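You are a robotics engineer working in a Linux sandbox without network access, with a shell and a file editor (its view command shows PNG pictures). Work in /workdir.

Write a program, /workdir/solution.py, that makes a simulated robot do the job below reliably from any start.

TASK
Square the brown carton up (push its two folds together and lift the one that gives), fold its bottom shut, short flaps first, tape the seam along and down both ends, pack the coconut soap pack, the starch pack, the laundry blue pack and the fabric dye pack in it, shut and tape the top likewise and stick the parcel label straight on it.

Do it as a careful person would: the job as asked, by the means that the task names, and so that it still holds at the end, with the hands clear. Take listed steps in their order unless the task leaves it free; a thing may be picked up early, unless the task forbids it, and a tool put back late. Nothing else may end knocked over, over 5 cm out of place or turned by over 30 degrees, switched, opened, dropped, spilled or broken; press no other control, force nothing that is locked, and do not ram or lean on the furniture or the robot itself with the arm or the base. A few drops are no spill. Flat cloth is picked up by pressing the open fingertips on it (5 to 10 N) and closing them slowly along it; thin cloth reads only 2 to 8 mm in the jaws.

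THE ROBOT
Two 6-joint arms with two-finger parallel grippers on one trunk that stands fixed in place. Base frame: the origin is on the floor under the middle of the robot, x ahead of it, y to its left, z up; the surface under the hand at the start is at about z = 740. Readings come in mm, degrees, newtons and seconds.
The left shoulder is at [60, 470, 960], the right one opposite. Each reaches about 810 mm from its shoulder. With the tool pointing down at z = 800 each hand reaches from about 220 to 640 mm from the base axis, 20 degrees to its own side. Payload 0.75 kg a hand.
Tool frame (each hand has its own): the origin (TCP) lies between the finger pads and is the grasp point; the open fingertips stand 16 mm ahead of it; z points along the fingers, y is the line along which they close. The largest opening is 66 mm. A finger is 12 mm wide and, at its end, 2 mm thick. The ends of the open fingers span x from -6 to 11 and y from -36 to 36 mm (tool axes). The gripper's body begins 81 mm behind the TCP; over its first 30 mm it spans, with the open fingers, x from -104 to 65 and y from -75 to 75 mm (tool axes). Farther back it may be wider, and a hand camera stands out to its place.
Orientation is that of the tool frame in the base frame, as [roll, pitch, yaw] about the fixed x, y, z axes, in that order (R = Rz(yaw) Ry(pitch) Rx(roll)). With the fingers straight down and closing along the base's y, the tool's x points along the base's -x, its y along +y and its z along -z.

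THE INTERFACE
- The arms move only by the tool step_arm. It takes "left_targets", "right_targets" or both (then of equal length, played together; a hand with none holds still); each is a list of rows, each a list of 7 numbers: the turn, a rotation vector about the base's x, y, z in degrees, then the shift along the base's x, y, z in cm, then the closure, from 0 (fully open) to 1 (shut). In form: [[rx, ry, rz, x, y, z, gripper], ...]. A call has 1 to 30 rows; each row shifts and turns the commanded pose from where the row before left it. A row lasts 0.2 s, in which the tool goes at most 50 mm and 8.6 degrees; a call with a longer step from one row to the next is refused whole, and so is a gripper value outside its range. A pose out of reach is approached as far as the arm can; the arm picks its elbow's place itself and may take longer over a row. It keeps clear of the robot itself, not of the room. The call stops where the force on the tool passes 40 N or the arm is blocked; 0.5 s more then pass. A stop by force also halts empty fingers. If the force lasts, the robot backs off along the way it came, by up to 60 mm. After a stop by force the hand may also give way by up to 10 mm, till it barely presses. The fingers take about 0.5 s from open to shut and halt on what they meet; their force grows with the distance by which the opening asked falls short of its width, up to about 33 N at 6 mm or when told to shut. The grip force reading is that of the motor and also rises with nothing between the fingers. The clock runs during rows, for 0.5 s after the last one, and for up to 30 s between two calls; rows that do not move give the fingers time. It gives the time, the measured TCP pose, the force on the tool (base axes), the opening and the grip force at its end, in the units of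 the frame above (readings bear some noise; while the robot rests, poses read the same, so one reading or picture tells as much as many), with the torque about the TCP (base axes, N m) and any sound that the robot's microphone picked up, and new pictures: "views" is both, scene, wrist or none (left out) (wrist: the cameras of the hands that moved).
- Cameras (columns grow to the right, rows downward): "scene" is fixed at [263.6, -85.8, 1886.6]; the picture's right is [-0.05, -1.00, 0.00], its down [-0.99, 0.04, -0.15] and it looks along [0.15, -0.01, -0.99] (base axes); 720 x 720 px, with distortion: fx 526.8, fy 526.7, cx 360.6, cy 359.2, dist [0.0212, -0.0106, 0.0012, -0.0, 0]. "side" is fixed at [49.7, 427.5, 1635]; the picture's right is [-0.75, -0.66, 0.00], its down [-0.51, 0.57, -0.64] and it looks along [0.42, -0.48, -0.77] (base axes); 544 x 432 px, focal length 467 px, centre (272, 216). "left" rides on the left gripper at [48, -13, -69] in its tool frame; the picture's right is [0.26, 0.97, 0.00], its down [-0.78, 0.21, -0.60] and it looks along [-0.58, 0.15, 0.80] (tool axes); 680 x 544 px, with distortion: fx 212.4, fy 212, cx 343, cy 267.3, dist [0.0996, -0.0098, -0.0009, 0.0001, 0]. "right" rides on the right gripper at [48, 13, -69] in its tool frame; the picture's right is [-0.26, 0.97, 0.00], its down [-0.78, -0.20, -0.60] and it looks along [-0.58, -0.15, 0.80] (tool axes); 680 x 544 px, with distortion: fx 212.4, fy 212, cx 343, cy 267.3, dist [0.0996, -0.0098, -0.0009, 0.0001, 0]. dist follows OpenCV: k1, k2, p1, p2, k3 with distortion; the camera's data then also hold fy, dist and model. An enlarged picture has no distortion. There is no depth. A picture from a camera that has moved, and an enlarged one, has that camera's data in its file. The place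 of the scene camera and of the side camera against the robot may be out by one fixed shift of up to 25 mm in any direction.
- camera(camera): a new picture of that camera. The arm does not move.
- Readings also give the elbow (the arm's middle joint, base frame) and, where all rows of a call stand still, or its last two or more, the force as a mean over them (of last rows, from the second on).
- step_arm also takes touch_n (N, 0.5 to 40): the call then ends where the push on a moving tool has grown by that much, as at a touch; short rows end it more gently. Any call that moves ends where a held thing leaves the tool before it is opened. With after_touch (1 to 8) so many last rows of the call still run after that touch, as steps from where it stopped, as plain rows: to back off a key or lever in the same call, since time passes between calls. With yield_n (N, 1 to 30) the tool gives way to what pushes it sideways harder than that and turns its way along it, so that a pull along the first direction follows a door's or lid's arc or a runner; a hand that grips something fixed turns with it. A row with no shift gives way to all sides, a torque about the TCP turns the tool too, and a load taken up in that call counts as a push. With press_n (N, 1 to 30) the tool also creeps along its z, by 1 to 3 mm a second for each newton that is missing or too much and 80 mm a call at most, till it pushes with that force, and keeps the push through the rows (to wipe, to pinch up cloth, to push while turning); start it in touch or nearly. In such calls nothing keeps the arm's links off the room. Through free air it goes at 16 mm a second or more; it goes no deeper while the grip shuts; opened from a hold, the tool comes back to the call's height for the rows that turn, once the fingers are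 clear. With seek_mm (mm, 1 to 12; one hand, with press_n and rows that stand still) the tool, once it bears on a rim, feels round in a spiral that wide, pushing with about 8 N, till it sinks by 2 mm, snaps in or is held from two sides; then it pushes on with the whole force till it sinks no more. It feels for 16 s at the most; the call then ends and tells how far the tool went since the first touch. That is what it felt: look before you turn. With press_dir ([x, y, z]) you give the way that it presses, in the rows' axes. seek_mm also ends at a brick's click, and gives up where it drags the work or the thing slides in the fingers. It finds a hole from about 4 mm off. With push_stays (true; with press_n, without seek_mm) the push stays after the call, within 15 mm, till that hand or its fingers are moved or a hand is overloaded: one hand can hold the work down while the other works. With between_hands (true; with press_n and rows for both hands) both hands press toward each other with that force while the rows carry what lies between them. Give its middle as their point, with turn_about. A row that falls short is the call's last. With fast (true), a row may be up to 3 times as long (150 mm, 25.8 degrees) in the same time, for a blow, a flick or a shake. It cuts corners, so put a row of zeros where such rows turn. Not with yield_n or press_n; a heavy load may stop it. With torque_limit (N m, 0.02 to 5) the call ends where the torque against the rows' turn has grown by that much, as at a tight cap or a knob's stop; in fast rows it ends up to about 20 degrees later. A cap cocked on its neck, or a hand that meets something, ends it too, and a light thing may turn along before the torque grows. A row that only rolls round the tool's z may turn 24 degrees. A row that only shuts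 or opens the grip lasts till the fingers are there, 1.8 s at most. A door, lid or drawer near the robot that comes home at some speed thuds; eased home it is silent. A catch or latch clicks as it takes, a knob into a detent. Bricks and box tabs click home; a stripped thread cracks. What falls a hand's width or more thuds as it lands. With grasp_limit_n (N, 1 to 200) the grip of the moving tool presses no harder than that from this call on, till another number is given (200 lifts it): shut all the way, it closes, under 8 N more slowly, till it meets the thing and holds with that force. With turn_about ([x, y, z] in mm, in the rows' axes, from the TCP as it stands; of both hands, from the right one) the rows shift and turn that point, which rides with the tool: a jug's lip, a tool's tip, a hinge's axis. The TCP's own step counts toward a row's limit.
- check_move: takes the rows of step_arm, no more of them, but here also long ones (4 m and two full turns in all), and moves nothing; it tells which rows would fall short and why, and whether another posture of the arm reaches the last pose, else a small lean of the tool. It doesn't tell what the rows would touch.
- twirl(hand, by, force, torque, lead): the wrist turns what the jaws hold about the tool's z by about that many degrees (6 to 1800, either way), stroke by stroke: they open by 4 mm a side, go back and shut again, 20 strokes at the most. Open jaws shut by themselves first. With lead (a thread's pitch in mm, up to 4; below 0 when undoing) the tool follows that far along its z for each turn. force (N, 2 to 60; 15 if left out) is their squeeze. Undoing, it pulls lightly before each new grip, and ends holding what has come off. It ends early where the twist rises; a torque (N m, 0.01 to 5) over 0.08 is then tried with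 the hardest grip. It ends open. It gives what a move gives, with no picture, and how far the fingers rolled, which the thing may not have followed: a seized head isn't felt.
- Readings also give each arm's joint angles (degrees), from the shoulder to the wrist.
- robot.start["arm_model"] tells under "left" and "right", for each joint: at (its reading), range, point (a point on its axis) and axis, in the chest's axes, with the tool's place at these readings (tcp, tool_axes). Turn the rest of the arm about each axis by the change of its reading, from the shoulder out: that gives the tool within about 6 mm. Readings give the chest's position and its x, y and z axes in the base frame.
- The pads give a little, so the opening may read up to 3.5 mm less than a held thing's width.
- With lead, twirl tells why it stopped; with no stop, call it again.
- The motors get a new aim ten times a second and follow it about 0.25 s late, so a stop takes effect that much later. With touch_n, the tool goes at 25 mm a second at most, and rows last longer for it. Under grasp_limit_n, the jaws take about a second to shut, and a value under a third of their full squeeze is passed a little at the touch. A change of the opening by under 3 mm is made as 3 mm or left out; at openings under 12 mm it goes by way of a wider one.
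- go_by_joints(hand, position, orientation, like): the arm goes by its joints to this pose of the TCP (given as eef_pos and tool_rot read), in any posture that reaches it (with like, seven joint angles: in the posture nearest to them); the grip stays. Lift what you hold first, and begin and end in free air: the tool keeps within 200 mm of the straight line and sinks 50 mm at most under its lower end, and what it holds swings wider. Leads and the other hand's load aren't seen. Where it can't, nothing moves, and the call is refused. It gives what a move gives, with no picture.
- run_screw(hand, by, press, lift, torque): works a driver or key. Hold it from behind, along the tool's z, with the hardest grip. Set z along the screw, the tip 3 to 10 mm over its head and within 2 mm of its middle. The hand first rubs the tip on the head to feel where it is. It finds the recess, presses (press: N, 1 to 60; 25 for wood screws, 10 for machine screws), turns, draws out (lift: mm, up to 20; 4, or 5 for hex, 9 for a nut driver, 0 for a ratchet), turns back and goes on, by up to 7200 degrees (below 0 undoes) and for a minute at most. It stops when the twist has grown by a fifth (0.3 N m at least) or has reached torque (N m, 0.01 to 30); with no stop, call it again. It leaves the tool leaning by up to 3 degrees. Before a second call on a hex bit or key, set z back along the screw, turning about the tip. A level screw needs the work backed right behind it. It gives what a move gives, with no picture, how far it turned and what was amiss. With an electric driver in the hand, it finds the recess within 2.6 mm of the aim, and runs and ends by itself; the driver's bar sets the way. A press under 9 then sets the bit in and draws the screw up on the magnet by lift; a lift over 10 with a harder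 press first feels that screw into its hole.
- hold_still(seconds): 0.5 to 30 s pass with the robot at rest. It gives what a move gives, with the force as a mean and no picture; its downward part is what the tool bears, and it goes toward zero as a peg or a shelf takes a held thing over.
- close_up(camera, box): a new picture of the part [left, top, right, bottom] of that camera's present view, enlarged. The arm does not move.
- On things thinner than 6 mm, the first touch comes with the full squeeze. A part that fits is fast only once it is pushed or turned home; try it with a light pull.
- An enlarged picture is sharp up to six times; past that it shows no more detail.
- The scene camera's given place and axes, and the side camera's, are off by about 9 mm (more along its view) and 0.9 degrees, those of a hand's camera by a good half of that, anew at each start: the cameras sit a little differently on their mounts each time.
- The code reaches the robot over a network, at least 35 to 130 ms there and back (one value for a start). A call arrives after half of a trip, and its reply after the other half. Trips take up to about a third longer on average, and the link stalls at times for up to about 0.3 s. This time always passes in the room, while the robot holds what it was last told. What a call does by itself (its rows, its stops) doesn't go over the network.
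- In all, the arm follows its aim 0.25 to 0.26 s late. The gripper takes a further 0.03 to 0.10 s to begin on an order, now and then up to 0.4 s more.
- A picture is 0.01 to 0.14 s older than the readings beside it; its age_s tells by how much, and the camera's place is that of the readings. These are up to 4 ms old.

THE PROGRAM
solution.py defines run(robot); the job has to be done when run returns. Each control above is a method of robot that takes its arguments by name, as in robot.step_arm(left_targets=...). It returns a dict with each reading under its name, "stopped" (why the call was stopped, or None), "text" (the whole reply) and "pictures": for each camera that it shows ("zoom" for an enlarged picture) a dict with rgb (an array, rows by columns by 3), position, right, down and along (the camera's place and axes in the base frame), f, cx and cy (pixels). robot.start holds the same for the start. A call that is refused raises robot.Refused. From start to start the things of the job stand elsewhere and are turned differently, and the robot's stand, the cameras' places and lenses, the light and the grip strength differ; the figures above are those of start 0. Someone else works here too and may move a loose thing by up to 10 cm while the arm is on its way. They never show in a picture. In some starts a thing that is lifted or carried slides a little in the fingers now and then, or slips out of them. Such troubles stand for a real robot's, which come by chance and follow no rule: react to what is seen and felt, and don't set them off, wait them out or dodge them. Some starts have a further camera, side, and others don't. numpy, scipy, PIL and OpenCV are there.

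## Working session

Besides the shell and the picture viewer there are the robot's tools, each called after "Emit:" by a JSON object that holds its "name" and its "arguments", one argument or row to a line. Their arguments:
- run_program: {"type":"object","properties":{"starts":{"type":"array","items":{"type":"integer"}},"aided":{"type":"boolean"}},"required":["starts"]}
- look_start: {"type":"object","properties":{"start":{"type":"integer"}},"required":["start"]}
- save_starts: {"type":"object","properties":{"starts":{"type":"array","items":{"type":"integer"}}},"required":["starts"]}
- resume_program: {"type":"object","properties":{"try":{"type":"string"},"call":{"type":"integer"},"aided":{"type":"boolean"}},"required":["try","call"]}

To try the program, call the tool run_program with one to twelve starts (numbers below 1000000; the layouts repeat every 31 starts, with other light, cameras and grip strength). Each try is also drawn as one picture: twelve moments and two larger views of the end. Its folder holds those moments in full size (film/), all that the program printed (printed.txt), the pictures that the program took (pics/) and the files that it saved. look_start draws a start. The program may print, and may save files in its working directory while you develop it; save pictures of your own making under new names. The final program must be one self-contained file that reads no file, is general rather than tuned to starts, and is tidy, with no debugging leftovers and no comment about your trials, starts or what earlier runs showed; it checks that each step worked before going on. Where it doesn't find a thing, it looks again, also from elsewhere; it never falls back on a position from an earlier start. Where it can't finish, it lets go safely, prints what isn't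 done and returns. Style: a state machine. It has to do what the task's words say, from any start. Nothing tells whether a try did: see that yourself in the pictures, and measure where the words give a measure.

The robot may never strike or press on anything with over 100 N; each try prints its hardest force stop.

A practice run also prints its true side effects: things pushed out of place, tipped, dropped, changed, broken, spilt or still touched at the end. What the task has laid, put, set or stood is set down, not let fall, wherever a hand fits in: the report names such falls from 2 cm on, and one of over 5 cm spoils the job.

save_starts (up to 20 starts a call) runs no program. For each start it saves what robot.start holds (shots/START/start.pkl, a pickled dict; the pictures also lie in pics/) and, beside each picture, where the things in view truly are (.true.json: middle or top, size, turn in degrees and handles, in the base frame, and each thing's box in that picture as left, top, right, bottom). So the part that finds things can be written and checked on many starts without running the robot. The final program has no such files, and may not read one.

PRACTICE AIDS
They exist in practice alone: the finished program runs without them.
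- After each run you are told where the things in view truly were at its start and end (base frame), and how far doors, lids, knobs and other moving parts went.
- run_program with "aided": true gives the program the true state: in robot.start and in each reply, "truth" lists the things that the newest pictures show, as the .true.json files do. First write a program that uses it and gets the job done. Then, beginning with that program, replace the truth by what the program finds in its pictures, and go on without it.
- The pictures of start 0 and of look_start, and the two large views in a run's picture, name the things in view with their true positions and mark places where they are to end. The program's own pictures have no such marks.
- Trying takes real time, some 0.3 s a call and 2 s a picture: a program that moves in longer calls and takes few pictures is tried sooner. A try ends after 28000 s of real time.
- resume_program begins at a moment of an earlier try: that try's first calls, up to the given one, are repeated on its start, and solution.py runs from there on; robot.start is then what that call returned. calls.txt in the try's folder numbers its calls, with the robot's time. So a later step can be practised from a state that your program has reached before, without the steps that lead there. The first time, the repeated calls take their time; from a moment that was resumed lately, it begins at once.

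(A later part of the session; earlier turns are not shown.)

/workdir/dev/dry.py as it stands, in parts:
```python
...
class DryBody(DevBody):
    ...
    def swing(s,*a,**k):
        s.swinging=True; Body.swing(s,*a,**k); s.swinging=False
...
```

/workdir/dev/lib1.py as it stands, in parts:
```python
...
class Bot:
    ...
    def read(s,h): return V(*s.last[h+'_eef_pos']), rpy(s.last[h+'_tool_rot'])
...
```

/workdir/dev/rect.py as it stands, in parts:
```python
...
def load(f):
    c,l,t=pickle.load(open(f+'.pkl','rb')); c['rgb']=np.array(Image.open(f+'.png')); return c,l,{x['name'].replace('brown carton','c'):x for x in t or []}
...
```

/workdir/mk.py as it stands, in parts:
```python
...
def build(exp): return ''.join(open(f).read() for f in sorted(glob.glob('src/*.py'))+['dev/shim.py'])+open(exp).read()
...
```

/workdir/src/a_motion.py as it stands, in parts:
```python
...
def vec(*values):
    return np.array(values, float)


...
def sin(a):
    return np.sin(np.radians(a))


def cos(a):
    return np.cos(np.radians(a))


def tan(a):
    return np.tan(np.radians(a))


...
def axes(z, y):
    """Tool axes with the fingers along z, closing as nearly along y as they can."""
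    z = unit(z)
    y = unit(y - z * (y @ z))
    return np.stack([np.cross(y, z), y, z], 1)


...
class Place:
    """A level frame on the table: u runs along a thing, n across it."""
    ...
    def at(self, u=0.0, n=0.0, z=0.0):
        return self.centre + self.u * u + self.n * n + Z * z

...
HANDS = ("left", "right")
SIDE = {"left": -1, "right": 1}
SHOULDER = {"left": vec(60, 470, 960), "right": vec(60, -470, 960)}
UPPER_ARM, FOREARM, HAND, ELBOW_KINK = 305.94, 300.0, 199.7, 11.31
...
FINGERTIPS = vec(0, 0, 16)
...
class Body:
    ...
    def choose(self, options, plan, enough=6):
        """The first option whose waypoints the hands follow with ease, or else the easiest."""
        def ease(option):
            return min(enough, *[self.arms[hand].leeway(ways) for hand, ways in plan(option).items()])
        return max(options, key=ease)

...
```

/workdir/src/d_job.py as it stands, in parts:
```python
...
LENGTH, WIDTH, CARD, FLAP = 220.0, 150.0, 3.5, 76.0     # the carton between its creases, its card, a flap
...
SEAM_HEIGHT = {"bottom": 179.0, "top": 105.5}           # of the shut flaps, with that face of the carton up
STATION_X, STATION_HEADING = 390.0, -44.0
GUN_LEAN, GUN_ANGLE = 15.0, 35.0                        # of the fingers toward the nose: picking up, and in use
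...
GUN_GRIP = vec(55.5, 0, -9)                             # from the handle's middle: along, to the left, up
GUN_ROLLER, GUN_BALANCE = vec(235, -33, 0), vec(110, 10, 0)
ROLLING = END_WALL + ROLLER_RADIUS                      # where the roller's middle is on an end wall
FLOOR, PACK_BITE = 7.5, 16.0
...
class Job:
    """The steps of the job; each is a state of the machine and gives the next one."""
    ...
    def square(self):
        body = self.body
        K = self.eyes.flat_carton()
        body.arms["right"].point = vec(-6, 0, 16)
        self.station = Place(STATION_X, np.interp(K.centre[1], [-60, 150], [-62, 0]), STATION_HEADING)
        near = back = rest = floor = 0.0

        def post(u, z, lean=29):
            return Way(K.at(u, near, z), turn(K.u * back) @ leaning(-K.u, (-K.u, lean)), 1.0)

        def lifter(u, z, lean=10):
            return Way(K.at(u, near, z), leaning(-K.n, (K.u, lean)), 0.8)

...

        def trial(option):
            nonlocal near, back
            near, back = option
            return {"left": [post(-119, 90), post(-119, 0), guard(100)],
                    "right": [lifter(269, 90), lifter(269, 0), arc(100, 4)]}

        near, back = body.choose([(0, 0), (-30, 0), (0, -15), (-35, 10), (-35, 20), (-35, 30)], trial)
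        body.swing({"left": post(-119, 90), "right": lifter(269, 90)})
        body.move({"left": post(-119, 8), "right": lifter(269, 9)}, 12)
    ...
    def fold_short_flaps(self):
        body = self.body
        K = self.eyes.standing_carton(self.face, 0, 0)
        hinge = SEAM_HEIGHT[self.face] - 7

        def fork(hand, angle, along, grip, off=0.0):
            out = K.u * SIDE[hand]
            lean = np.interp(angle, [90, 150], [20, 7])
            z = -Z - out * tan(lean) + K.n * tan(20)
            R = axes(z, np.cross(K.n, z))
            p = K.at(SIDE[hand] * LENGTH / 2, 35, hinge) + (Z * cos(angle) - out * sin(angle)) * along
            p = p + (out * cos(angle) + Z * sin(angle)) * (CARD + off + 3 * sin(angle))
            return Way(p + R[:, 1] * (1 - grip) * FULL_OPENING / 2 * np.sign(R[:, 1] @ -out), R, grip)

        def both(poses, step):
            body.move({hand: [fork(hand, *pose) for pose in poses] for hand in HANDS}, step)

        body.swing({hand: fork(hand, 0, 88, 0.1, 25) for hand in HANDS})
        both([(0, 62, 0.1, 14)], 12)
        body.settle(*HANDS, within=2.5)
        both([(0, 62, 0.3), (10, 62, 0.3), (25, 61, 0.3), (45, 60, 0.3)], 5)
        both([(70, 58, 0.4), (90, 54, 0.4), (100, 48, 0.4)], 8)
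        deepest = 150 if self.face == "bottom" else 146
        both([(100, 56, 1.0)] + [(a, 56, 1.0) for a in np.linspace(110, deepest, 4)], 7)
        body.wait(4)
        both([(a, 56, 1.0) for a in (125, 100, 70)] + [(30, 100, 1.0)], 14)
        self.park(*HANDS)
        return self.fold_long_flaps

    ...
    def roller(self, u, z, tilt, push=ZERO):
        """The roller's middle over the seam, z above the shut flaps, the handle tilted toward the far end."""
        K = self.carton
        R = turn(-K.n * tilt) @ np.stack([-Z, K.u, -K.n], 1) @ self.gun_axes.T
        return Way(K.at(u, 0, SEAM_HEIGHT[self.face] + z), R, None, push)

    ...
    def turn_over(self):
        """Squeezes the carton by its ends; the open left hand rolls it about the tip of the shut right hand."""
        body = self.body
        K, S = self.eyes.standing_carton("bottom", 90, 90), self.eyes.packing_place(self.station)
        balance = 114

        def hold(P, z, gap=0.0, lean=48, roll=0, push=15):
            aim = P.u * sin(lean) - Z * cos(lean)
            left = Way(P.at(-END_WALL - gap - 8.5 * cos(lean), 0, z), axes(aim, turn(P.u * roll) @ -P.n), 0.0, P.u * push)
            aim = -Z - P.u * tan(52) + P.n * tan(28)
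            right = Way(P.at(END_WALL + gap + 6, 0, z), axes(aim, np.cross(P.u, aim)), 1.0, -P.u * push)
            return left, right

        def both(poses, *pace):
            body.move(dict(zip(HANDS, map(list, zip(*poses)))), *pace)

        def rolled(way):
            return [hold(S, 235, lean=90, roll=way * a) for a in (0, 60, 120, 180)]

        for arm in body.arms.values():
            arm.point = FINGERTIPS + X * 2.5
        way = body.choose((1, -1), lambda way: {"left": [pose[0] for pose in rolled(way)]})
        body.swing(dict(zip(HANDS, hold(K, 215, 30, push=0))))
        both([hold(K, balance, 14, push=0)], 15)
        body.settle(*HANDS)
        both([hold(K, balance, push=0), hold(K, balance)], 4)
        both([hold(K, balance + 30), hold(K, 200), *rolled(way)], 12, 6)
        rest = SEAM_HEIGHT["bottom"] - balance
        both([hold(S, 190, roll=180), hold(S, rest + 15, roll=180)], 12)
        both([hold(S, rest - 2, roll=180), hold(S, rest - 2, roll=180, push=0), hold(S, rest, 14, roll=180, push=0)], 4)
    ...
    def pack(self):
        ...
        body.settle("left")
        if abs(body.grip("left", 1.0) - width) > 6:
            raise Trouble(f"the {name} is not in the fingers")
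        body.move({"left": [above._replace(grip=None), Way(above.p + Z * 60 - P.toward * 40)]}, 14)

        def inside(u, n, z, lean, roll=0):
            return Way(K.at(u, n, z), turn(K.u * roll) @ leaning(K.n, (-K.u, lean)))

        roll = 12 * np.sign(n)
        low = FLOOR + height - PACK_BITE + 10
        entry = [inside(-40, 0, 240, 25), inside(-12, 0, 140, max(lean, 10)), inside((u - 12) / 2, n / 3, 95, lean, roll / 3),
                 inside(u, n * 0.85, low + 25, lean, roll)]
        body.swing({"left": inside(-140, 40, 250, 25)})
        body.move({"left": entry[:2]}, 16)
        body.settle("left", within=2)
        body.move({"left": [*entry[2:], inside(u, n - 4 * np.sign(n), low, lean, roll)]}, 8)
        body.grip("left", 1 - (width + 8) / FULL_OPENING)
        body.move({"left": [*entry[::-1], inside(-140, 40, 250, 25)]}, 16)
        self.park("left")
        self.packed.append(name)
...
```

```bash
cd /workdir && cat dev/shim.py dev/x1.py dev/x2.py mk.py show.sh dev/fake.py
```

```text
# ================= dev shim
import pickle, re, time, base64
from PIL import Image
np.set_printoptions(precision=1,suppress=True,linewidth=160)
DRY=False
def log(*a):
    s=re.sub(r'\[ ','[',re.sub(r'  +',' ',' '.join(str(x) for x in a)))
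    if DRY: DRYLOG.append(s); return
    with open('log.txt','a') as f: print(s,file=f)
CAL={0:{'left':([0.74,-0.12,-0.33,-0.81,0.89,1.56],[4.85,4.07,-0.92]),'right':([-0.92,0.23,-0.4,1.79,-1.38,-0.37],[-8.46,1.43,0.32])},
 4:{'left':([1.45,0.98,-1.46,-4.44,-2.69,1.37],[-14.58,1.23,-0.88]),'right':([-0.33,0.38,-0.41,0.21,2.49,-1.48],[4.45,1.76,0.08])},
 15:{'left':([-0.13,0.07,-0.28,1.43,2.52,0.66],[9.3,6.28,2.04]),'right':([0.65,0.07,-0.07,-2.56,0.3,2.55],[-1,3.64,-1.36])}}
SCN={0:263.6,4:-89.0,15:97.6}
def dproj(c,P):
    P=np.atleast_2d(P)-c['position']; d=P@c['along']; return np.stack([c['cx']+c['f']*(P@c['right'])/d,c['cy']+c['f']*(P@c['down'])/d],1)
import io
GL=globals()
class Pk(pickle.Pickler):
    def persistent_id(s,o): return o.__name__ if isinstance(o,type) and GL.get(o.__name__) is o and o.__module__==GL['__name__'] else None
class Upk(pickle.Unpickler):
    def persistent_load(s,n): return GL[n]
def dumps(o): f=io.BytesIO(); Pk(f).dump(o); return f.getvalue()
class DevBody(Body):
    n=0; truth={}; job=None; quiet=False
    def __getstate__(s): return {k:v for k,v in s.__dict__.items() if k not in('robot','reading','states')}
    def call(s,control,**a):
        r=Body.call(s,control,**a); s.n+=1; s.take(r)
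        odd={k:v for k,v in r.items() if not k.startswith(('left_','right_','chest','stops so')) and 'allow a turn' not in k and k not in('t','text','pictures','truth') and v}
        if odd: log('  NOTE',str(odd)[:200])
        return r
    def take(s,r):
        if r.get('truth'): s.truth={t['name'].replace('brown carton','c').replace('blue tape ',''):t for t in r['truth']}
    def mark(s,name):
        if DRY: return
        if not hasattr(s,'states'): s.states={}
        s.states[s.n]=(name,dumps(s.job)); pickle.dump(s.states,open('states.pkl','wb')); log(f'== {name} @{s.n} t{s.reading["t"]:.0f}')
    def play(s,paths):
        try: Body.play(s,paths)
        finally:
            if not DRY and not s.quiet and len(next(iter(paths.values())))>1: log(f"#{s.n}",*[f"{h[0]} p{s.pose(h)[0].round().astype(int)} e{s.miss(h).round().astype(int)} F{vec(*s.reading[h+'_contact_force']).round().astype(int)} g{s.opening(h):.0f}" for h in paths if np.linalg.norm(s.miss(h))>0 ])
    def swing(s,*a,**k):
        s.quiet=True
        try: Body.swing(s,*a,**k)
        finally: s.quiet=False
    def snap(s,name,P=None,mm=200,cam='side'):
        if DRY: return
        if P is None: r=s.call('camera',camera=cam); p=r['pictures'][cam]
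        else:
            if cam not in s.cams: cam='scene'
            c=s.cams[cam]; half=c['f']*mm/np.linalg.norm(P-c['position']); u,v=dproj(c,P)[0]; H,W=c['shape'][:2]; hv=half*H/W
            u=np.clip(u,half,W-half); v=np.clip(v,hv,H-hv)
            r=s.call('close_up',camera=cam,box=[int(x) for x in (u-half,v-hv,u+half,v+hv)]); p=r['pictures']['zoom']
        if name: Image.fromarray(p['rgb']).save(f'p{s.n:03d}_{name}.png')
        s.tell()
    def tell(s):
        t=s.truth
        log('  T',' '.join(f"{k[2:].replace(' bottom','B').replace(' top','T').replace(' flap','').replace(' wall','W').replace('left','l').replace('right','r').replace('front','f').replace('back','b')}{v['now']:.0f}" for k,v in sorted(t.items()) if 'now' in v and abs(v['now'])>4),*[([int(x) for x in t[n]['centre']],t[n].get('yaw'),t[n].get('tilt')) for n in ('c',) if n in t])
class TruthEyes:
    def __init__(s,body): s.body=body
    def see(s,name): s.body.snap(name,vec(420,-60,800),330,cam='scene'); return s.body.truth
    def frame(s):
        t=s.body.truth; c=vec(*t['c']['centre'])
        W=-unit(np.mean([x['axis'] for k,x in t.items() if k.endswith(' wall')],0))
        u=unit(np.mean([vec(*t['c '+k+' flap']['axis'])*g for k,g in (('front top',1),('front bottom',-1),('back top',-1),('back bottom',1)) if 'c '+k+' flap' in t],0))
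        u=unit(u-W*(u@W)); return c,u,W,np.cross(u,W)
    def skew(s):
        t=s.body.truth; return np.mean([t[k]['now'] if 'left' in k or 'right' in k else 180-t[k]['now'] for k in t if k.endswith(' wall')])
    def flat_carton(s):
        t=s.see('flat'); s.gun=t['gun']; return Place(*t['c']['centre'][:2],t['c']['yaw'])
    def free_from(s): return s.gun['centre'][1]+64
    def lying_tube(s):
        t=s.see('tube')
        if s.skew()<70: raise Trouble('not square')
        return Place(*t['c']['centre'][:2],t['c']['yaw']),s.skew()
    def standing_carton(s,face,short,long):
        s.see('standing'); c,u,w,n=s.frame(); O=c+n*76.75+u*75*cos(s.skew())
        return Place(*O[:2],wrap(atan2(u[1],u[0])+45,180)-45)
    def packing_place(s,S): return Place(390,max(S.centre[1],-30) if s.body.start else -55,-38)
    def pack(s,name):
        t=s.see(None)[name]; P=Place(*t['centre'][:2],t['yaw']); P.top=t['foot_top_z'][1]-TABLE; P.toward=unit((P.centre-SHOULDER['left'])*[1,1,0]); return P
    def lying_gun(s):
        t=s.see('gun')['gun']; return Place(*t['handles'][0][:2],t['yaw'])
    def gun_in_hand(s,job,fix=True):
        b=s.body; t=s.see(None)['gun']; a=b.arms['right']; p,R=b.pose('right'); p=p-R@a.point
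        H=R.T@(vec(*t['handles'][0])-p); d=R.T@(vec(*t['centre'])-vec(*t['handles'][0])); G=job.gun_axes
        tw=atan2(d[0],d[2]); G=pitch(tw-atan2(G[0,0],G[2,0]))@G; pt=H+G@GUN_ROLLER; log('  inhand',round(90-abs(tw),1),'side',round(atan2(d[1],np.hypot(d[0],d[2]))+10.5,1),'grip',G.T@-H,'pt',pt,'was',a.point)
        if fix: job.gun_axes=G; a.point=pt
def boot(robot,state):
    if state:
        name,job=state[0],Upk(io.BytesIO(state[1])).load(); b=job.body; b.robot=robot; b.reading=robot.start; return job,name
    b=DevBody(robot); b.take(robot.start); P=robot.start['pictures']; b.start=min(SCN,key=lambda k:abs(SCN[k]-P['scene']['position'][0]))
    b.cams={k:dict({a:v for a,v in P[k].items() if a!='rgb'},shape=P[k]['rgb'].shape) for k in ('scene','side') if k in P}
    job=b.job=DevJob(b,TruthEyes(b))
    for h,a in b.arms.items():
        a.offset,a.shift=map(np.array,CAL[b.start][h]); b.take_over(h,vec(350,-450*SIDE[h],1080),leaning(Y))
    return job,'square'
def drive(robot,state,until=None,first=None):
    job,name=boot(robot,state); step=getattr(job,first or name)
    try:
        while step and step.__name__!=until:
            job.body.mark(step.__name__); step=step()
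        if step: job.body.mark(step.__name__)
    except Trouble as e: log('TROUBLE',e); job.body.snap('trouble',vec(400,-30,830),300)
    return job
STATE=None
class DevJob(Job): pass
def run(robot): drive(robot,STATE)
class DevJob(Job):
    deepest=150
    def cut(s):
        b,K,r=s.body,s.carton,s.roller; W=END_WALL; wall=W+12
        P=K.at(-110,0,150); T=56
        b.move({'right':[r(-wall-6,15,20),r(-wall-14,0,45),r(-wall-12,-22,T)]},6,5); s.eyes.gun_in_hand(s,False)
        b.move({'right':[r(-wall,-24,T,K.u*8)]},3); s.eyes.gun_in_hand(s,False)
        b.move({'right':[r(-wall,-60,T,K.u*8)]},5); s.eyes.gun_in_hand(s,False); b.snap('down',P,110); b.mark('cut2'); b.sounds=[]
        for t in range(48,20,-3):
            b.move({'right':r(-wall-max(0,25*cos(t)-10*sin(t)-12),-60,t,K.u*7)},4,5); log(t,K.local(b.pose('right')[0]),turn_between(b.aim('right')[1],b.pose('right')[1])@-K.n,b.opening('right'))
            if 'snap' in b.sounds: break
        b.move({'right':r(-wall-30,-58,t+5)},8,3); b.snap('off',P,110)
        b.move({'right':[r(-W-60,60,10)]},14); b.swing({'right':r(0,70,0)}); b.snap('off',P,100)
def run(robot): drive(robot,STATE)
"""mk.py exp.py [run call]: builds solution.py from src + shim + experiment (+ saved state for a resume)"""
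import sys,pickle,base64,glob
def build(exp): return ''.join(open(f).read() for f in sorted(glob.glob('src/*.py'))+['dev/shim.py'])+open(exp).read()
if __name__=='__main__':
    src=build(sys.argv[1])
    if len(sys.argv)>2:
        st=pickle.load(open(glob.glob(f'runs/{sys.argv[2]}*/states.pkl')[0],'rb'))[int(sys.argv[3])]
        src+=f"STATE=pickle.loads(base64.b64decode({base64.b64encode(pickle.dumps(st))!r}))\n"
    open('solution.py','w').write(src)
# show.sh start [cols] [width] : log and montage of the latest run of that start
R=$(ls -d /workdir/runs/*_start$1 | sort | tail -1); date +%T; echo $R; cat $R/log.txt; tail -3 $R/printed.txt | cut -c1-300; python3 /workdir/mont.py /workdir/v/s$1.png ${2:-4} ${3:-400} $R/p[0-9]*.png
"""smoke test of solution.py with a kinematic robot: python3 dev/fake.py [start]"""
import sys,os,pickle,json,runpy,glob,numpy as np
from scipy.spatial.transform import Rotation as Rot
st=int(sys.argv[1]) if len(sys.argv)>1 else 15
os.makedirs('/tmp/fake',exist_ok=True); W='/workdir'; os.chdir('/tmp/fake'); [os.remove(f) for f in glob.glob('*')]
G=runpy.run_path(W+'/solution.py')
class Robot:
    class Refused(Exception): pass
    def __init__(s):
        s.start=pickle.load(open(f'{W}/shots/{st}/start.pkl','rb')); d={}
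        for f in glob.glob(f'{W}/shots/{st}/pics/*.true.json'):
            t=json.load(open(f)); d.update({x['name']:x for x in (t if isinstance(t,list) else t['things'])})
        d.setdefault('blue tape gun',dict(name='blue tape gun',centre=[451,-364,769],yaw=0,handles=[[357,-381,769]]))
        for k,v in d.items():
            if k.endswith(' wall') and 'now' in v: v['now']=85 if 'left' in k or 'right' in k else 95
        s.start['truth']=list(d.values()); s.P={h:(np.array(s.start[h+'_eef_pos']),Rot.from_euler('xyz',s.start[h+'_tool_rot'],degrees=True).as_matrix()) for h in('left','right')}; s.t=0; s.w=3
    def rep(s,pics={}):
        r=dict(t=s.t,stopped=None,text='',pictures=pics,truth=s.start['truth'],heard='rip')
        for h,(p,R) in s.P.items():
            q=G['inverse'](h,p,R); r.update({h+'_eef_pos':list(p),h+'_tool_rot':list(Rot.from_matrix(R).as_euler('xyz',degrees=True)),h+'_joint angles':list(np.insert(q,2,0)),h+'_contact_force':[0,0,0],h+'_wrist_torque':[0,0,0],h+'_grip_width':3 if h=='left' else 22,h+'_gripper_force':0})
        return r
    def go_by_joints(s,hand,position,orientation,like=None): s.P[hand]=np.array(position),Rot.from_euler('xyz',orientation,degrees=True).as_matrix(); return s.rep()
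    def step_arm(s,left_targets=None,right_targets=None,**k):
        json.dumps([left_targets,right_targets,k])
        for h,rows in (('left',left_targets),('right',right_targets)):
            for r in rows or []:
                assert np.linalg.norm(r[:3])<=8.6 and np.linalg.norm(r[3:6])<=5 and 0<=r[6]<=1 and len(rows)<=30
                p,R=s.P[h]; s.P[h]=p+np.array(r[3:6])*10,Rot.from_rotvec(r[:3],degrees=True).as_matrix()@R
        s.t+=.2*len(left_targets or right_targets)+.6; return s.rep()
    def hold_still(s,seconds): s.t+=seconds; return s.rep()
    def camera(s,camera): return s.rep({camera:s.start['pictures'][camera]})
    def close_up(s,camera,box): json.dumps(box); return s.rep({'zoom':s.start['pictures'][camera]})
G['run'](Robot()); L=open('log.txt').read().splitlines() if os.path.exists('log.txt') else []
print(*[l[:150] for l in L if l.startswith(('==','TROU'))],sep='\n')
```

```bash
cd /workdir && cat dev/dry.py dev/cal1.py dev/cal4.py
```

```text
"""dry run of all motions for all layouts: reach, joint margins, arm-arm clearance, hand-carton clearance"""
import sys; sys.path.insert(0,'.')
import mk
exec(mk.build(sys.argv[1])); DRY=True; DRYLOG=[]
def segd(a,b,c,d):
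    t=np.linspace(0,1,9)[:,None]; P=a+(b-a)*t; Q=c+(d-c)*t; return np.linalg.norm(P[:,None]-Q[None],axis=2).min()
def caps(b,h,q):
    a=b.arms[h]; e,w,R,_=links(h,q); p=w+R[:,2]*HAND; T=lambda *v:p+R@vec(*v)
    C=[(T(0,0,10),T(0,0,-40),10),(T(0,-25,-70),T(0,25,-70),22),(T(0,-58,-100),T(0,58,-100),19),(T(0,0,-110),w,35),(T(-88,0,-115),T(-50,0,-130),22),(T(50,0,-80),T(50,0,-85),17),(w,e,30)]
    if a.weight>4:
        G=R@b.job.gun_axes; g=lambda *v:p+G@(vec(*v)-GUN_GRIP); C+=[(g(-50,0,0),g(65,0,0),20),(g(137,27,0),g(137,27,0),58),(g(235,-33,-15),g(235,-33,15),13)]
    return C
def pts(b,h):
    a=b.arms[h]; p,R=forward(h,a.aim); o=(1-a.grip)*33; P=[]
    if b.held and h=='left': o=b.held[1]/2
    for s in (0,.25,.5,.75): P+=[(x,y*(o+2+37*s),16-97*s) for x in (-6-24*s,11+24*s) for y in (1,-1)]
    P+=[(x,y,z) for x in (-25,0,25) for y in (-75,-40,0,40,75) for z in (-81,-111)]+[(x,y,z) for x,z in ((65,-69),(65,-94),(-101,-96),(-75,-108),(-104,-130),(-90,-150)) for y in (-25,0,25)]+[(x,y,z) for x in (-35,35) for y in (-35,35) for z in (-140,-170,-200)]
    P=p+np.array(P)@R.T
    if a.weight>4:
        G=R@b.job.gun_axes; P=np.r_[P,[p+G@(vec(x+r*cos(k),y+r*sin(k),z)-GUN_GRIP) for x,y,r in ((137,27,53),(235,-33,12),(-55,0,11)) for k in range(0,360,45) for z in (-27,27)]]
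    if b.held and h=='left':
        (l,w,t),B=b.held[0],b.held[2]; P=np.r_[P,[p+R[:,2]*16+R@B@vec(x*l/2,y*w/2,z) for x in (-1,0,1) for y in (-1,1) for z in (PACK_BITE,PACK_BITE-t)]]
    return P
def panels(face,short,long):
    top=SEAM_HEIGHT[face]; L=[]
    for s in (1,-1):
        L+=[(vec(s*111.7,-77,0),Y*154,Z*(top-7)),(vec(-112,s*76.7,0),X*224,Z*(top-3.5)),(vec(s*111.7,-73,top-7),Y*146,76*vec(-s*sin(short),0,cos(short))),(vec(-108,s*76.7,top-3.5),X*216,76*vec(0,-s*sin(long),cos(long)))]
    return L
def clear(P,K,pan):
    Q=np.stack([(P-K.centre)@K.u,(P-K.centre)@K.n,P[:,2]-TABLE],1); m=999
    for o,a,b in pan:
        d=Q-o; m=min(m,np.linalg.norm(d-np.clip(d@a/(a@a),0,1)[:,None]*a-np.clip(d@b/(b@b),0,1)[:,None]*b,axis=1).min()-1.7)
    return m
class DryBody(DevBody):
    held=None; pan=None; swinging=False
    def joints(s,h): return s.arms[h].aim
    def wait(s,t): s.t+=t
    def opening(s,h): return 0
    def grip(s,h,c,**k):
        s.arms[h].grip=c; s.t+=1
        if s.cur=='pack':
            size=PACKS[s.name][0]; R=s.aim(h)[1]; y=unit(R[:,1]); u=unit(np.cross(y,Z)); s.held=(size,size[1],R.T@np.stack([u,y,np.cross(u,y)],1)) if c==1 else None; return size[1]
        return {'stand_up':3,'fetch_gun':22}.get(s.cur,50)
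    def swing(s,*a,**k):
        s.swinging=True; Body.swing(s,*a,**k); s.swinging=False
    def play(s,paths):
        N=len(next(iter(paths.values()))); s.t+=N*.2+.7; s.sounds=['rip','snap']; st=s.stat.setdefault(s.cur+s.job.face[0].upper(),dict(reach=0,marg=999,q5=99,gap=999,low=999,box=999))
        for i in range(N):
            for h,P in paths.items():
                a=s.arms[h]; a.aim,a.grip,a.push=P[i]; q=a.aim
                st['reach']=max(st['reach'],np.linalg.norm(links(h,q)[1]-SHOULDER[h])); st['marg']=min(st['marg'],(q-LOWEST).min(),(HIGHEST-q).min()); st['q5']=min(st['q5'],q[4])
                if s.pan and (s.swinging or s.cur=='pack'):
                    c=clear(pts(s,h),s.K,s.pan)
                    if c<st['box']: st['box']=c; s.where[s.cur]=(h,s.K.local(s.aim(h)[0]).round(),getattr(s,'name',''))
            if i%3==0 or i==N-1:
                A,B=[caps(s,h,s.arms[h].aim) for h in HANDS]
                if len(paths)>1 or 'tape' in s.cur: st['gap']=min(st['gap'],min(segd(a,b,c,d)-r-r2 for a,b,r in A for c,d,r2 in B))
                st['low']=min(st['low'],*[p[2]-r-(TABLE if p[0]-r>175 else 834) for a,b,r in A[2:7]+B[2:7] for p in (a,b)])
    def mark(s,n): s.cur=n
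class DryEyes:
    def __init__(s,b,L): s.b=b; s.L=L; s.top=None
    def flat_carton(s): return Place(*s.L['c'])
    def lying_tube(s): K=s.flat_carton(); return Place(*K.at(np.interp(K.centre[1],[-70,130],[55,130])-5)[:2],K.heading),83
    def standing_carton(s,face,short,long):
        S=s.top if face=='top' else s.b.job.station; S=Place(*S.centre[:2],S.heading+(TURN if long>40 else 0)); s.b.K=S; s.b.pan=panels(face,short,long) if s.b.cur not in('turn_over','fold_long_flaps','fold_short_flaps','spread_flaps') else None; return S
    def packing_place(s,S): s.top=Place(390,max(S.centre[1],-30) if s.L is not LAY[0] else -55,-38); return s.top
    def lying_gun(s): g=s.L['gun']; return Place(*Place(*g).at(-93.7,-17.3)[:2],g[2])
    def gun_in_hand(s,j,fix=True):
        j.gun_axes=pitch(-TWIST)@j.gun_axes; s.b.arms['right'].point=j.gun_axes@(GUN_ROLLER-GUN_GRIP)
    def pack(s,name):
        s.b.name=name; g=s.L['packs'][name.split()[-2]]; P=Place(*g); P.top=4+PACKS[name][0][2]; P.toward=unit((P.centre-SHOULDER['left'])*[1,1,0]); return P
    def __getattr__(s,k): return lambda *a,**kw: DRYHOOK[k](s,*a,**kw)
DRYHOOK={}; TURN=4; TWIST=5
LAY=pickle.load(open('dev/layouts.pkl','rb')); USE=range(31)
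if len(sys.argv)>2: exec(sys.argv[2])
ALL={}
for i in USE:
    L=LAY[i]; b=DryBody.__new__(DryBody); b.arms={h:Arm(h) for h in HANDS}; b.t=0; b.stat={}; b.where={}; b.sounds=[]; job=b.job=DevJob(b,DryEyes(b,L))
    for h,a in b.arms.items(): a.aim=a.solve(vec(350,-450*SIDE[h],1080),leaning(Y))
    step=job.square
    try:
        while step: b.mark(step.__name__); b.cur=step.__name__; step=step()
    except Trouble as e: print(i,b.cur,job.face,getattr(b,'name',''),e)
    for k,v in b.stat.items():
        A=ALL.setdefault(k,{})
        for n,x in v.items():
            if n not in A or (x>A[n][0] if n=='reach' else x<A[n][0]): A[n]=(x,i,b.where.get(k[:-1]))
print('t',b.t)
for k,v in ALL.items(): print(k,*[f'{n} {x:.0f}({i})' for n,(x,i,w) in v.items() if x<999],v['box'][2] if v['box'][0]<15 else '')
import sys,pickle; sys.path.insert(0,'dev')
from rect import *
from scipy.optimize import least_squares
from scipy.ndimage import map_coordinates, gaussian_filter
np.set_printoptions(precision=2,suppress=True,linewidth=170)
# flat carton edges (u,w,z) rel. to front wall centre; direction such that card lies on the left seen from above
def flat_edges():
    zl=lambda u:7+ (u+110)/150*5.5
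    E=[]
    for s in (1,-1):
        L=[((256,125.5,12.5),(43,125.5,12.5)),((37,122,12.5),(-106,122,7.2)),((-106,122,7.2),(-106,50,7.2)),((256,52,12.5),(256,125.5,12.5)),((43,122,12.5),(43,54,12.5)),((37,52,12.5),(37,120,12.5))]
        for a,b in L:
            a=V(*a)*[1,s,1]; b=V(*b)*[1,s,1]; E.append((a,b) if s>0 else (b,a))
    E+=[(V(-110,45,5),V(-110,-45,5)),(V(260,-48,11),V(260,48,11))]
    return E
def feat(rgb):
    o=cv2.GaussianBlur(rgb.astype('f4'),(0,0),.7); return np.clip((o[...,0]-o[...,2])/120,0,1)*1.0, o.sum(2)/3
def moved(c,x):
    R=Rot.from_rotvec(x[3:],degrees=True).as_matrix(); d=dict(c); d['position']=c['position']+x[:3]
    for k in ('right','down','along'): d[k]=R@c[k]
    return d
def fit(c,O,B,show=None):
    F,G=feat(c['rgb']); P=[];T=[]
    for a,b in flat_edges():
        n=int(np.linalg.norm(b-a)/6)
        for f in (np.arange(n)+.5)/n: P.append(O+B@(a+(b-a)*f)); T.append(B@unit(b-a))
    P=np.array(P);T=np.array(T); x=np.zeros(6); H,W=F.shape
    for rng in (35,25,12,6,3,3):
        d=moved(c,x); uv=project(d,P); t=project(d,P+T)-uv; t/=np.linalg.norm(t,axis=1)[:,None]; n=np.c_[-t[:,1],t[:,0]]
        ok=((P-d['position'])@d['along']>50)&(uv[:,0]>3)&(uv[:,0]<W-3)&(uv[:,1]>3)&(uv[:,1]<H-3)
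        s=np.arange(-rng-3,rng+3.01,.25); Q=uv[:,None]+s[None,:,None]*n[:,None]
        f=map_coordinates(F,[Q[...,1],Q[...,0]],order=1,mode='nearest'); g=map_coordinates(G,[Q[...,1],Q[...,0]],order=1,mode='nearest')
        gr=f[:,:-8]-f[:,8:]; sm=s[4:-4]; gr=gr*(np.abs(sm)<=rng); k=gr.argmax(1); i=np.arange(len(k))
        ok&=(gr[i,k]>.1)&(g[i,np.minimum(k+14,len(s)-1)]>42)
        tgt=uv+sm[k][:,None]*n
        res=lambda x:np.r_[((project(moved(c,x),P[ok])-tgt[ok])*n[ok]).sum(1),x[:3]/(15 if rng<10 else 3),x[3:]/5]
        r=least_squares(res,x,loss='cauchy',f_scale=max(.5,rng/8)); x=r.x
    e=res(x)[:-6]; cov=np.linalg.inv(r.jac.T@r.jac)
    if show:
        im=cv2.resize(c['rgb'],None,fx=1,fy=1).copy()
        for q in project(c,P): cv2.circle(im,tuple(int(v) for v in np.clip(q,-9,999)),1,(255,0,0),-1)
        for q,o in zip(project(moved(c,x),P),ok): cv2.circle(im,tuple(int(v) for v in np.clip(q+.5,-9,999)),1,(0,255,0) if o else (0,0,255),-1)
        Image.fromarray(im).save(show)
    return x,(np.abs(e)<1).sum(),ok.sum(),np.median(np.abs(e)),cov,(P[ok][np.abs(e)<1.5],tgt[ok][np.abs(e)<1.5],n[ok][np.abs(e)<1.5])
if __name__=='__main__':
  out={}
  for run in ('008_start0','008_start4','008_start15'):
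    for h in SH:
        out[run,h]=[]
        for k in range(16):
            c,l,t=load(f'runs/{run}/{h}{k:02d}'); O=V(*t['c']['centre']); O[2]=740; B=Rz(t['c']['yaw'])
            x,n,m,e,cov,obs=fit(c,O,B,f'v/f{h}{k:02d}.png' if run=='008_start0' else None); p=V(*l[h+'_eef_pos']); R=rpy(l[h+'_tool_rot'])
            dR=Rot.from_rotvec(x[3:],degrees=True).as_matrix(); dp=c['position']+x[:3]+dR@(p-c['position'])-p
            q=np.array(l[h+'_joint angles'])[[0,1,3,4,5,6]]; del c['rgb']; out[run,h].append((c,p,R,q,x,n,m,e,cov,obs))
            if run=='008_start4': print(h[0],k,q.round().astype(int),'dp',dp.round(1),'rot(tool)',(R.T@x[3:]).round(1),n,m,'%.2f'%e,'sd',np.sqrt(np.diag(cov))[[2,3]].round(1))
  pickle.dump(out,open('v/cal.pkl','wb'))
import sys,pickle; sys.path.insert(0,'dev')
from cal1 import *
def grav(h,q):
    s=SG[h]; B=Rz(s*q[0]); F=B@Ry(q[1]+q[2]); R=fk(h,q)[1]
    return np.sin(np.radians(q[1]+A1)),np.sin(np.radians(q[1]+q[2])),R[:,2]@B[:,0],s*np.cross(R[:,2],-Z)@F[:,2],np.cross(R[:,2],-Z)@(F@Rz(s*q[3]))[:,1]
out=pickle.load(open('v/cal.pkl','rb'))
def rv(x): return Rot.from_rotvec(x,degrees=True).as_matrix()
for (run,h),L in out.items():
    Q=[ik(h,p,R,q) for c,p,R,q,*_ in L]; G=[grav(h,q) for q in Q]
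    t=load(f'runs/{run}/zoom')[2]['c']; O=V(*t['centre']); O[2]=752; B=Rz(t['yaw']); O=O+B[:,0]*75
    D=pickle.load(open(f'runs/{run}/D.pkl','rb')); k0=1 if h=='left' else 18
    S=[np.sign(D[k0+k][h][2]-D[k0+k-1][h][2]) for k in range(16)]
    def errs(x):
        E=[]
        for (c,p,R,q,y,n,m,e,cov,obs),q,g,s in zip(L,Q,G,S):
            dq=x[:6]+V(0,x[12]*g[0]+x[13]*g[1]+x[14]*g[2],x[15]*g[1]+x[16]*g[2],x[17]*g[3],x[18]*g[4],0)+x[28:34]*q/90+x[34:40]*s
            p2,R2=fk(h,q+dq); Rb=rv(x[22:25]); p2=SH[h]+x[19:22]+Rb@(p2-SH[h]); R2=Rb@R2
            pc=p2+R2@(R.T@(c['position']-p)+x[6:9]); dR=R2@rv(x[9:12])@R.T
            d=moved(c,np.r_[pc-c['position'],Rot.from_matrix(dR).as_rotvec(degrees=True)])
            P,tg,nn=[a[::3] for a in obs]; P=O+(((P-O)@B)*[1+x[25]/100,1+x[26]/100,1])@B.T
            E.append(((project(d,P)-tg)*nn).sum(1)+x[27])
        return np.concatenate(E)
    r12=list(range(12))+[19,20,21]
    for nm,idx in (('noscale',r12),('shift',r12+[25,26,27]),('base',r12+[25,26,27,22,23]),('flex',r12+[25,26,27,*range(12,19)]),('gain',r12+[25,26,27,*range(28,34)]),('bl',r12+[25,26,27,*range(34,40)])):
        idx=list(idx); sd=np.r_[[3]*6,[4]*3,[.6]*3,[2]*7,[25]*3,[2]*3,[10]*3,[2]*12][idx]
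        def full(z): x=np.zeros(40); x[idx]=z; return x
        r=least_squares(lambda z:np.r_[errs(full(z)),z/sd],np.zeros(len(idx)),loss='soft_l1')
        E=errs(full(r.x)); print(run[4:],h[0],nm,'rms %.2f'%E.std(),r.x[12:].round(2))
        if nm in('shift',): print('      off',r.x[:6],'cam',r.x[6:12])
```

View /workdir/start0/pics/000_scene.png

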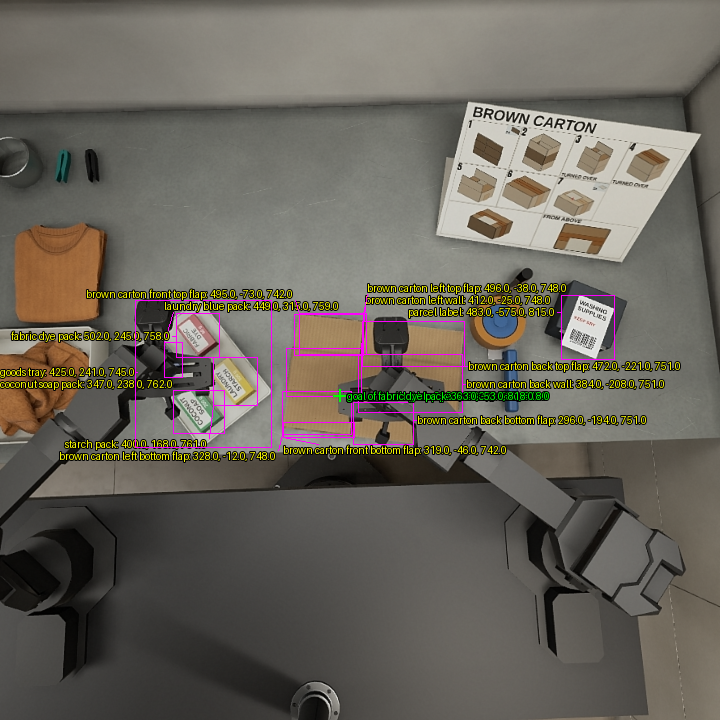

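```bash
cd /workdir && python3 -c "
import pickle,numpy as np
L=pickle.load(open('dev/layouts.pkl','rb'))
print(L[0].keys())
for i in range(31):
    l=L[i]; print(i,*[np.round(l[k]).astype(int).tolist() for k in l if k!='packs'])
" | tr -d ',' 
```

```text
dict_keys(['c' 'gun' 'lab' 'packs' 'tray'])
0 [407 -59 -99] [460 -394 0] [483 -575 -115] [425 241 -53]
1 [471 -69 -98] [460 -404 0] [486 -620 -89] [514 257 125]
2 [475 11 -94] [487 -321 -10] [526 -507 -119] [540 343 -6]AttributeError: 'NoneType' object has no attribute 'rint'

The above exception was the direct cause of the following exception:

Traceback (most recent call last):
  File "<string>", line 6, in <module>
    l=L[i]; print(i,*[np.round(l[k]).astype(int).tolist() for k in l if k!='packs'])
                      ~~~~~~~~^^^^^^
TypeError: loop of ufunc does not support argument 0 of type NoneType which has no callable rint method
```

```bash
cd /workdir && python3 -c "
import pickle,numpy as np
L=pickle.load(open('dev/layouts.pkl','rb'))
for i in sorted(range(31),key=lambda i:L[i]['c'][1]):
    l=L[i]; print(i,*[np.round(l[k]).astype(int).tolist() if l[k] is not None else '-' for k in ('c','gun','tray')])
" | tr -d ',[]' 
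```

```text
12 427 -72 -73 460 -407 0 -
1 471 -69 -98 460 -404 0 514 257 125
19 427 -65 -98 431 -407 -3 -
0 407 -59 -99 460 -394 0 425 241 -53
24 390 -56 -103 455 -390 7 -
16 407 -42 -92 460 -377 0 545 285 37
21 418 -16 -96 460 -351 0 413 285 37
15 446 -10 -90 460 -345 0 455 274 -124
17 414 -10 -83 460 -345 0 461 284 37
26 446 -10 -90 460 -345 0 413 272 -152
3 416 -8 -86 460 -343 0 -
13 423 9 -109 460 -326 0 483 267 91
2 475 11 -94 487 -321 -10 540 343 -6
7 472 19 -84 460 -316 0 463 350 -154
11 497 38 -121 460 -297 0 619 355 -52
4 446 40 -90 460 -295 0 572 336 -35
29 446 40 -90 460 -295 0 497 380 -100
30 472 40 -88 460 -295 0 555 357 52
6 423 54 -92 460 -281 0 509 353 -96
18 467 72 -87 473 -254 1 -
22 395 77 -95 460 -258 0 472 409 13
28 436 77 -101 495 -274 14 500 410 92
5 453 85 -94 460 -250 0 513 367 117
10 446 90 -90 460 -245 0 438 393 72
27 496 90 -90 501 -265 0 520 366 -13
8 421 91 -83 460 -244 0 524 339 100
23 425 93 -76 460 -242 0 -
20 425 113 -79 460 -222 0 537 419 157
25 395 128 -65 450 -186 0 530 467 100
14 446 140 -90 451 -215 0 -
9 430 148 -87 426 -200 -4 489 451 -180
```

```bash
cd /workdir && python3 - <<'E'
import re
s=open('src/d_job.py').read()
s=s.replace("self.station = Place(STATION_X, np.interp(K.centre[1], [-60, 150], [-62, 0]), STATION_HEADING)","self.station = Place(*[np.interp(K.centre[1], STATION_BY, values) for values in STATIONS])")
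s=s.replace("STATION_X, STATION_HEADING = 390.0, -44.0","STATION_BY, STATIONS = (-60, 150), ((390, 390), (-62, 0), (-44, -32))")
open('src/d_job.py','w').write(s)
s=open('dev/dry.py').read()
s=s.replace("if s.pan and (s.swinging or s.cur=='pack'):","if s.pan and (s.swinging or s.cur in('pack','fetch_gun','return_gun')):")
open('dev/dry.py','w').write(s)
E
for S in "(-62,0),(-44,-32)" "(-62,8),(-44,-26)"; do echo $S; python3 dev/dry.py dev/x1.py "USE=(9,25,20,10);STATIONS=((390,390),$S)" | grep -v "^square\|spread\|^pack"; done
```

```text
(-62,0),(-44,-32)
9 fold_short_flaps bottom  the right arm can't reach [ 502.  -30. 1010.]
25 fold_short_flaps bottom  the right arm can't reach [ 502.  -38. 1010.]
20 fold_short_flaps bottom  the right arm can't reach [ 501.  -44. 1010.]
10 fold_short_flaps bottom  the right arm can't reach [ 500.  -53. 1010.]
t 70.10000000000001
stand_upB reach 557(25) marg 15(25) q5 53(10) low 24(9) 
(-62,8),(-44,-26)
9 fold_short_flaps bottom  the right arm can't reach [ 505.  -10. 1010.]
25 fold_short_flaps bottom  the right arm can't reach [ 504.  -20. 1010.]
20 fold_short_flaps bottom  the right arm can't reach [ 504.  -28. 1010.]
10 fold_short_flaps bottom  the right arm can't reach [ 503.  -39. 1010.]
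t 70.10000000000001
stand_upB reach 554(25) marg 15(25) q5 53(10) low 24(9) 
```

```bash
cd /workdir && cat > /tmp/t.py <<'E'
import sys; sys.path.insert(0,'.')
import mk
exec(mk.build('dev/x1.py'))
def wr(h,p,R,pt): return np.linalg.norm(p-R@pt-R[:,2]*HAND-SHOULDER[h])
def gax(a): return np.stack([vec(cos(a),0,sin(a)),-Y,vec(sin(a),0,-cos(a))],1)
j=Job(None,None)
for x in (375,390):
 for y in (-20,0):
  for h in (-44,-38,-32):
    K=j.carton=Place(x,y,h); o=[]
    for a in (36,43):
      j.gun_axes=gax(a); pt=j.gun_axes@(GUN_ROLLER-GUN_GRIP)
      for f in ('bottom','top'):
        j.face=f
        for T in (56,50):
          w=j.roller(-ROLLING-12,-22,T); o.append(round(wr('right',w.p,w.R,pt)))
    z=-Z-K.u*tan(20)+K.n*tan(20); R=axes(z,np.cross(K.n,z))
    print(x,y,h,o,'fork',round(wr('right',K.at(110,35,260),R,FINGERTIPS)))
E
python3 /tmp/t.py
```

```text
375 -20 -44 [610, 600, 599, 586, 634, 624, 622, 608] fork 566
375 -20 -38 [574, 565, 561, 549, 597, 589, 584, 572] fork 583
375 -20 -32 [536, 529, 523, 512, 560, 552, 546, 535] fork 601
375 0 -44 [630, 619, 619, 605, 654, 643, 642, 628] fork 577
375 0 -38 [593, 584, 581, 569, 617, 608, 604, 592] fork 594
375 0 -32 [555, 548, 542, 532, 579, 571, 565, 555] fork 612
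390 -20 -44 [609, 599, 598, 585, 633, 623, 621, 608] fork 577
390 -20 -38 [572, 564, 560, 548, 596, 587, 583, 571] fork 595
390 -20 -32 [534, 527, 521, 511, 558, 551, 544, 534] fork 612
390 0 -44 [629, 619, 618, 605, 653, 642, 641, 627] fork 588
390 0 -38 [591, 583, 580, 568, 615, 607, 603, 591] fork 605
390 0 -32 [553, 546, 541, 530, 577, 570, 563, 553] fork 623
```

```bash
cd /workdir && python3 - <<'E'
s=open('src/d_job.py').read()
s=s.replace("((390, 390), (-62, 0), (-44, -32))","((390, 385), (-62, 2), (-43, -32))")
s=s.replace("""        hinge = SEAM_HEIGHT[self.face] - 7

        def fork(hand, angle, along, grip, off=0.0):
            out = K.u * SIDE[hand]
            lean = np.interp(angle, [90, 150], [20, 7])
            z = -Z - out * tan(lean) + K.n * tan(20)
            R = axes(z, np.cross(K.n, z))
            p = K.at(SIDE[hand] * LENGTH / 2, 35, hinge) +""","""        hinge = SEAM_HEIGHT[self.face] - 7
        slant = 20

        def fork(hand, angle, along, grip, off=0.0):
            out = K.u * SIDE[hand]
            lean = np.interp(angle, [90, 150], [20, 7])
            z = -Z - out * tan(lean) + K.n * tan(slant)
            R = axes(z, np.cross(K.n, z))
            p = K.at(SIDE[hand] * LENGTH / 2, 23 + 0.6 * slant, hinge) +""")
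s=s.replace("""        body.swing({hand: fork(hand, 0, 88, 0.1, 25) for hand in HANDS})
""","""        def trial(option):
            nonlocal slant
            slant = option
            return {hand: [fork(hand, 0, 88, 0.1, 25), fork(hand, 150, 56, 1.0)] for hand in HANDS}

        slant = body.choose((20, 24, 28, 32, 36), trial)
        body.swing({hand: fork(hand, 0, 88, 0.1, 25) for hand in HANDS})
""")
open('src/d_job.py','w').write(s)
E
python3 dev/dry.py dev/x1.py "USE=(9,25,20,10,0,26);TURN=0;TWIST=7"
```

```text
9 turn_over bottom  the right arm can't reach [512. -78. 955.]
25 turn_over bottom  the right arm can't reach [511. -86. 955.]
20 turn_over bottom  the right arm can't reach [510. -93. 955.]
0 pack top laundry blue pack the left arm can't go straight to [359. -46. 835.]
t 511.6
squareB reach 592(20) marg 14(20) q5 14(25) gap 213(9) low 50(25) 
stand_upB reach 583(0) marg 15(25) q5 50(0) low 16(0) 
fold_short_flapsB reach 601(20) marg 19(20) q5 46(25) gap -1(25) low 170(9) 
fold_long_flapsB reach 597(9) marg 16(9) q5 37(9) gap 23(25) low 210(25) 
fetch_gunB reach 525(25) marg 2(0) q5 15(0) low 86(9) 
hold_flapsB reach 516(0) marg 36(20) q5 28(0) low 199(0) box 50(20) 
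start_tapeB reach 557(9) marg 8(0) q5 38(0) gap 102(25) low 199(0) box 49(10) 
tape_seamB reach 554(9) marg 34(0) q5 26(9) gap 17(20) low 199(0) 
cut_tapeB reach 583(0) marg 17(0) q5 50(9) gap 12(25) low 123(9) box 94(10) 
return_gunB reach 571(9) marg 2(0) q5 15(0) low 84(10) box -2(9) ('right', array([ 73.,  -0., 222.]), '')
turn_overB reach 599(10) marg 6(10) q5 20(0) gap 225(10) low 18(0) 
turn_overT reach 581(10) marg 20(10) q5 34(10) gap 286(0) low 232(0) 
spread_flapsT reach 546(10) marg 31(10) q5 22(10) gap 29(10) low 158(10) 
packT reach 600(26) marg 4(0) q5 17(26) low 71(26) box -1(26) ('left', array([-126.,  185.,   58.]), 'fabric dye pack')
fold_short_flapsT reach 575(10) marg 22(10) q5 45(26) gap 3(26) low 111(10) 
fold_long_flapsT reach 554(10) marg 19(10) q5 23(10) gap 23(26) low 137(10) 
fetch_gunT reach 506(10) marg 7(26) q5 17(26) low 86(26) 
hold_flapsT reach 473(26) marg 34(26) q5 19(10) low 125(10) box 50(26) 
start_tapeT reach 505(10) marg 12(26) q5 32(10) gap 103(26) low 125(10) box 49(26) 
tape_seamT reach 495(10) marg 34(26) q5 15(10) gap 17(10) low 125(10) 
cut_tapeT reach 586(10) marg 8(10) q5 40(26) gap 12(10) low 50(10) box 98(10) 
return_gunT reach 510(10) marg 7(26) q5 17(26) low 84(10) box -2(10) ('right', array([ 73.,   0., 149.]), 'fabric dye pack')
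```

```bash
cd /workdir && python3 - <<'E'
s=open('src/d_job.py').read()
s=s.replace("""        balance = 114

""","""        balance, slant = 114, 28

""")
s=s.replace("aim = -Z - P.u * tan(52) + P.n * tan(28)","aim = -Z - P.u * tan(52) + P.n * tan(slant)")
s=s.replace("""        for arm in body.arms.values():
            arm.point = FINGERTIPS + X * 2.5
""","""        def trial(option):
            nonlocal slant
            slant = option
            return {"right": [hold(K, 215, 30)[1], hold(S, 235)[1]]}

        for arm in body.arms.values():
            arm.point = FINGERTIPS + X * 2.5
        slant = body.choose((28, 35, 42, 48), trial)
""")
s=s.replace("""        roll = 12 * np.sign(n)
        low = FLOOR + height - PACK_BITE + 10
""","""        roll = 12 * np.sign(n)
        low = FLOOR + height - PACK_BITE + 10
        lean = body.choose([lean + more for more in (0, 4, 8, 12)], lambda lean: {"left": [inside(u, n, low + 25, lean, roll)]})
""")
open('src/d_job.py','w').write(s)
E
python3 dev/dry.py dev/x1.py "USE=(9,25,0);TURN=0;TWIST=7" | grep "^[0-9]\|turn\|pack"; python3 mk.py dev/x1.py; python3 dev/fake.py | tail -5
```

```text
9 cut_tape top fabric dye pack the right arm can't go straight to [267.  97. 790.]
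0 pack top laundry blue pack the left arm can't go straight to [359. -46. 835.]
return_gunB reach 571(9) marg 2(0) q5 15(0) low 84(0) box -2(9) ('right', array([ 73.,  -0., 222.]), '')
turn_overB reach 601(9) marg 7(9) q5 20(0) gap 225(9) low 18(0) 
turn_overT reach 568(0) marg 24(9) q5 33(9) gap 286(0) low 232(0) 
packT reach 589(0) marg 4(0) q5 20(25) low 71(0) box -0(0) ('left', array([-131.,  175.,   62.]), 'starch pack')
return_gunT reach 525(25) marg 26(25) q5 30(25) low 84(25) box -2(25) ('right', array([ 73.,   0., 149.]), 'fabric dye pack')
== square @2 t0
== stand_up @20 t48
== fold_short_flaps @32 t72
== fold_long_flaps @43 t95
TROUBLE the left arm can't reach [552. -34. 1026.]
```

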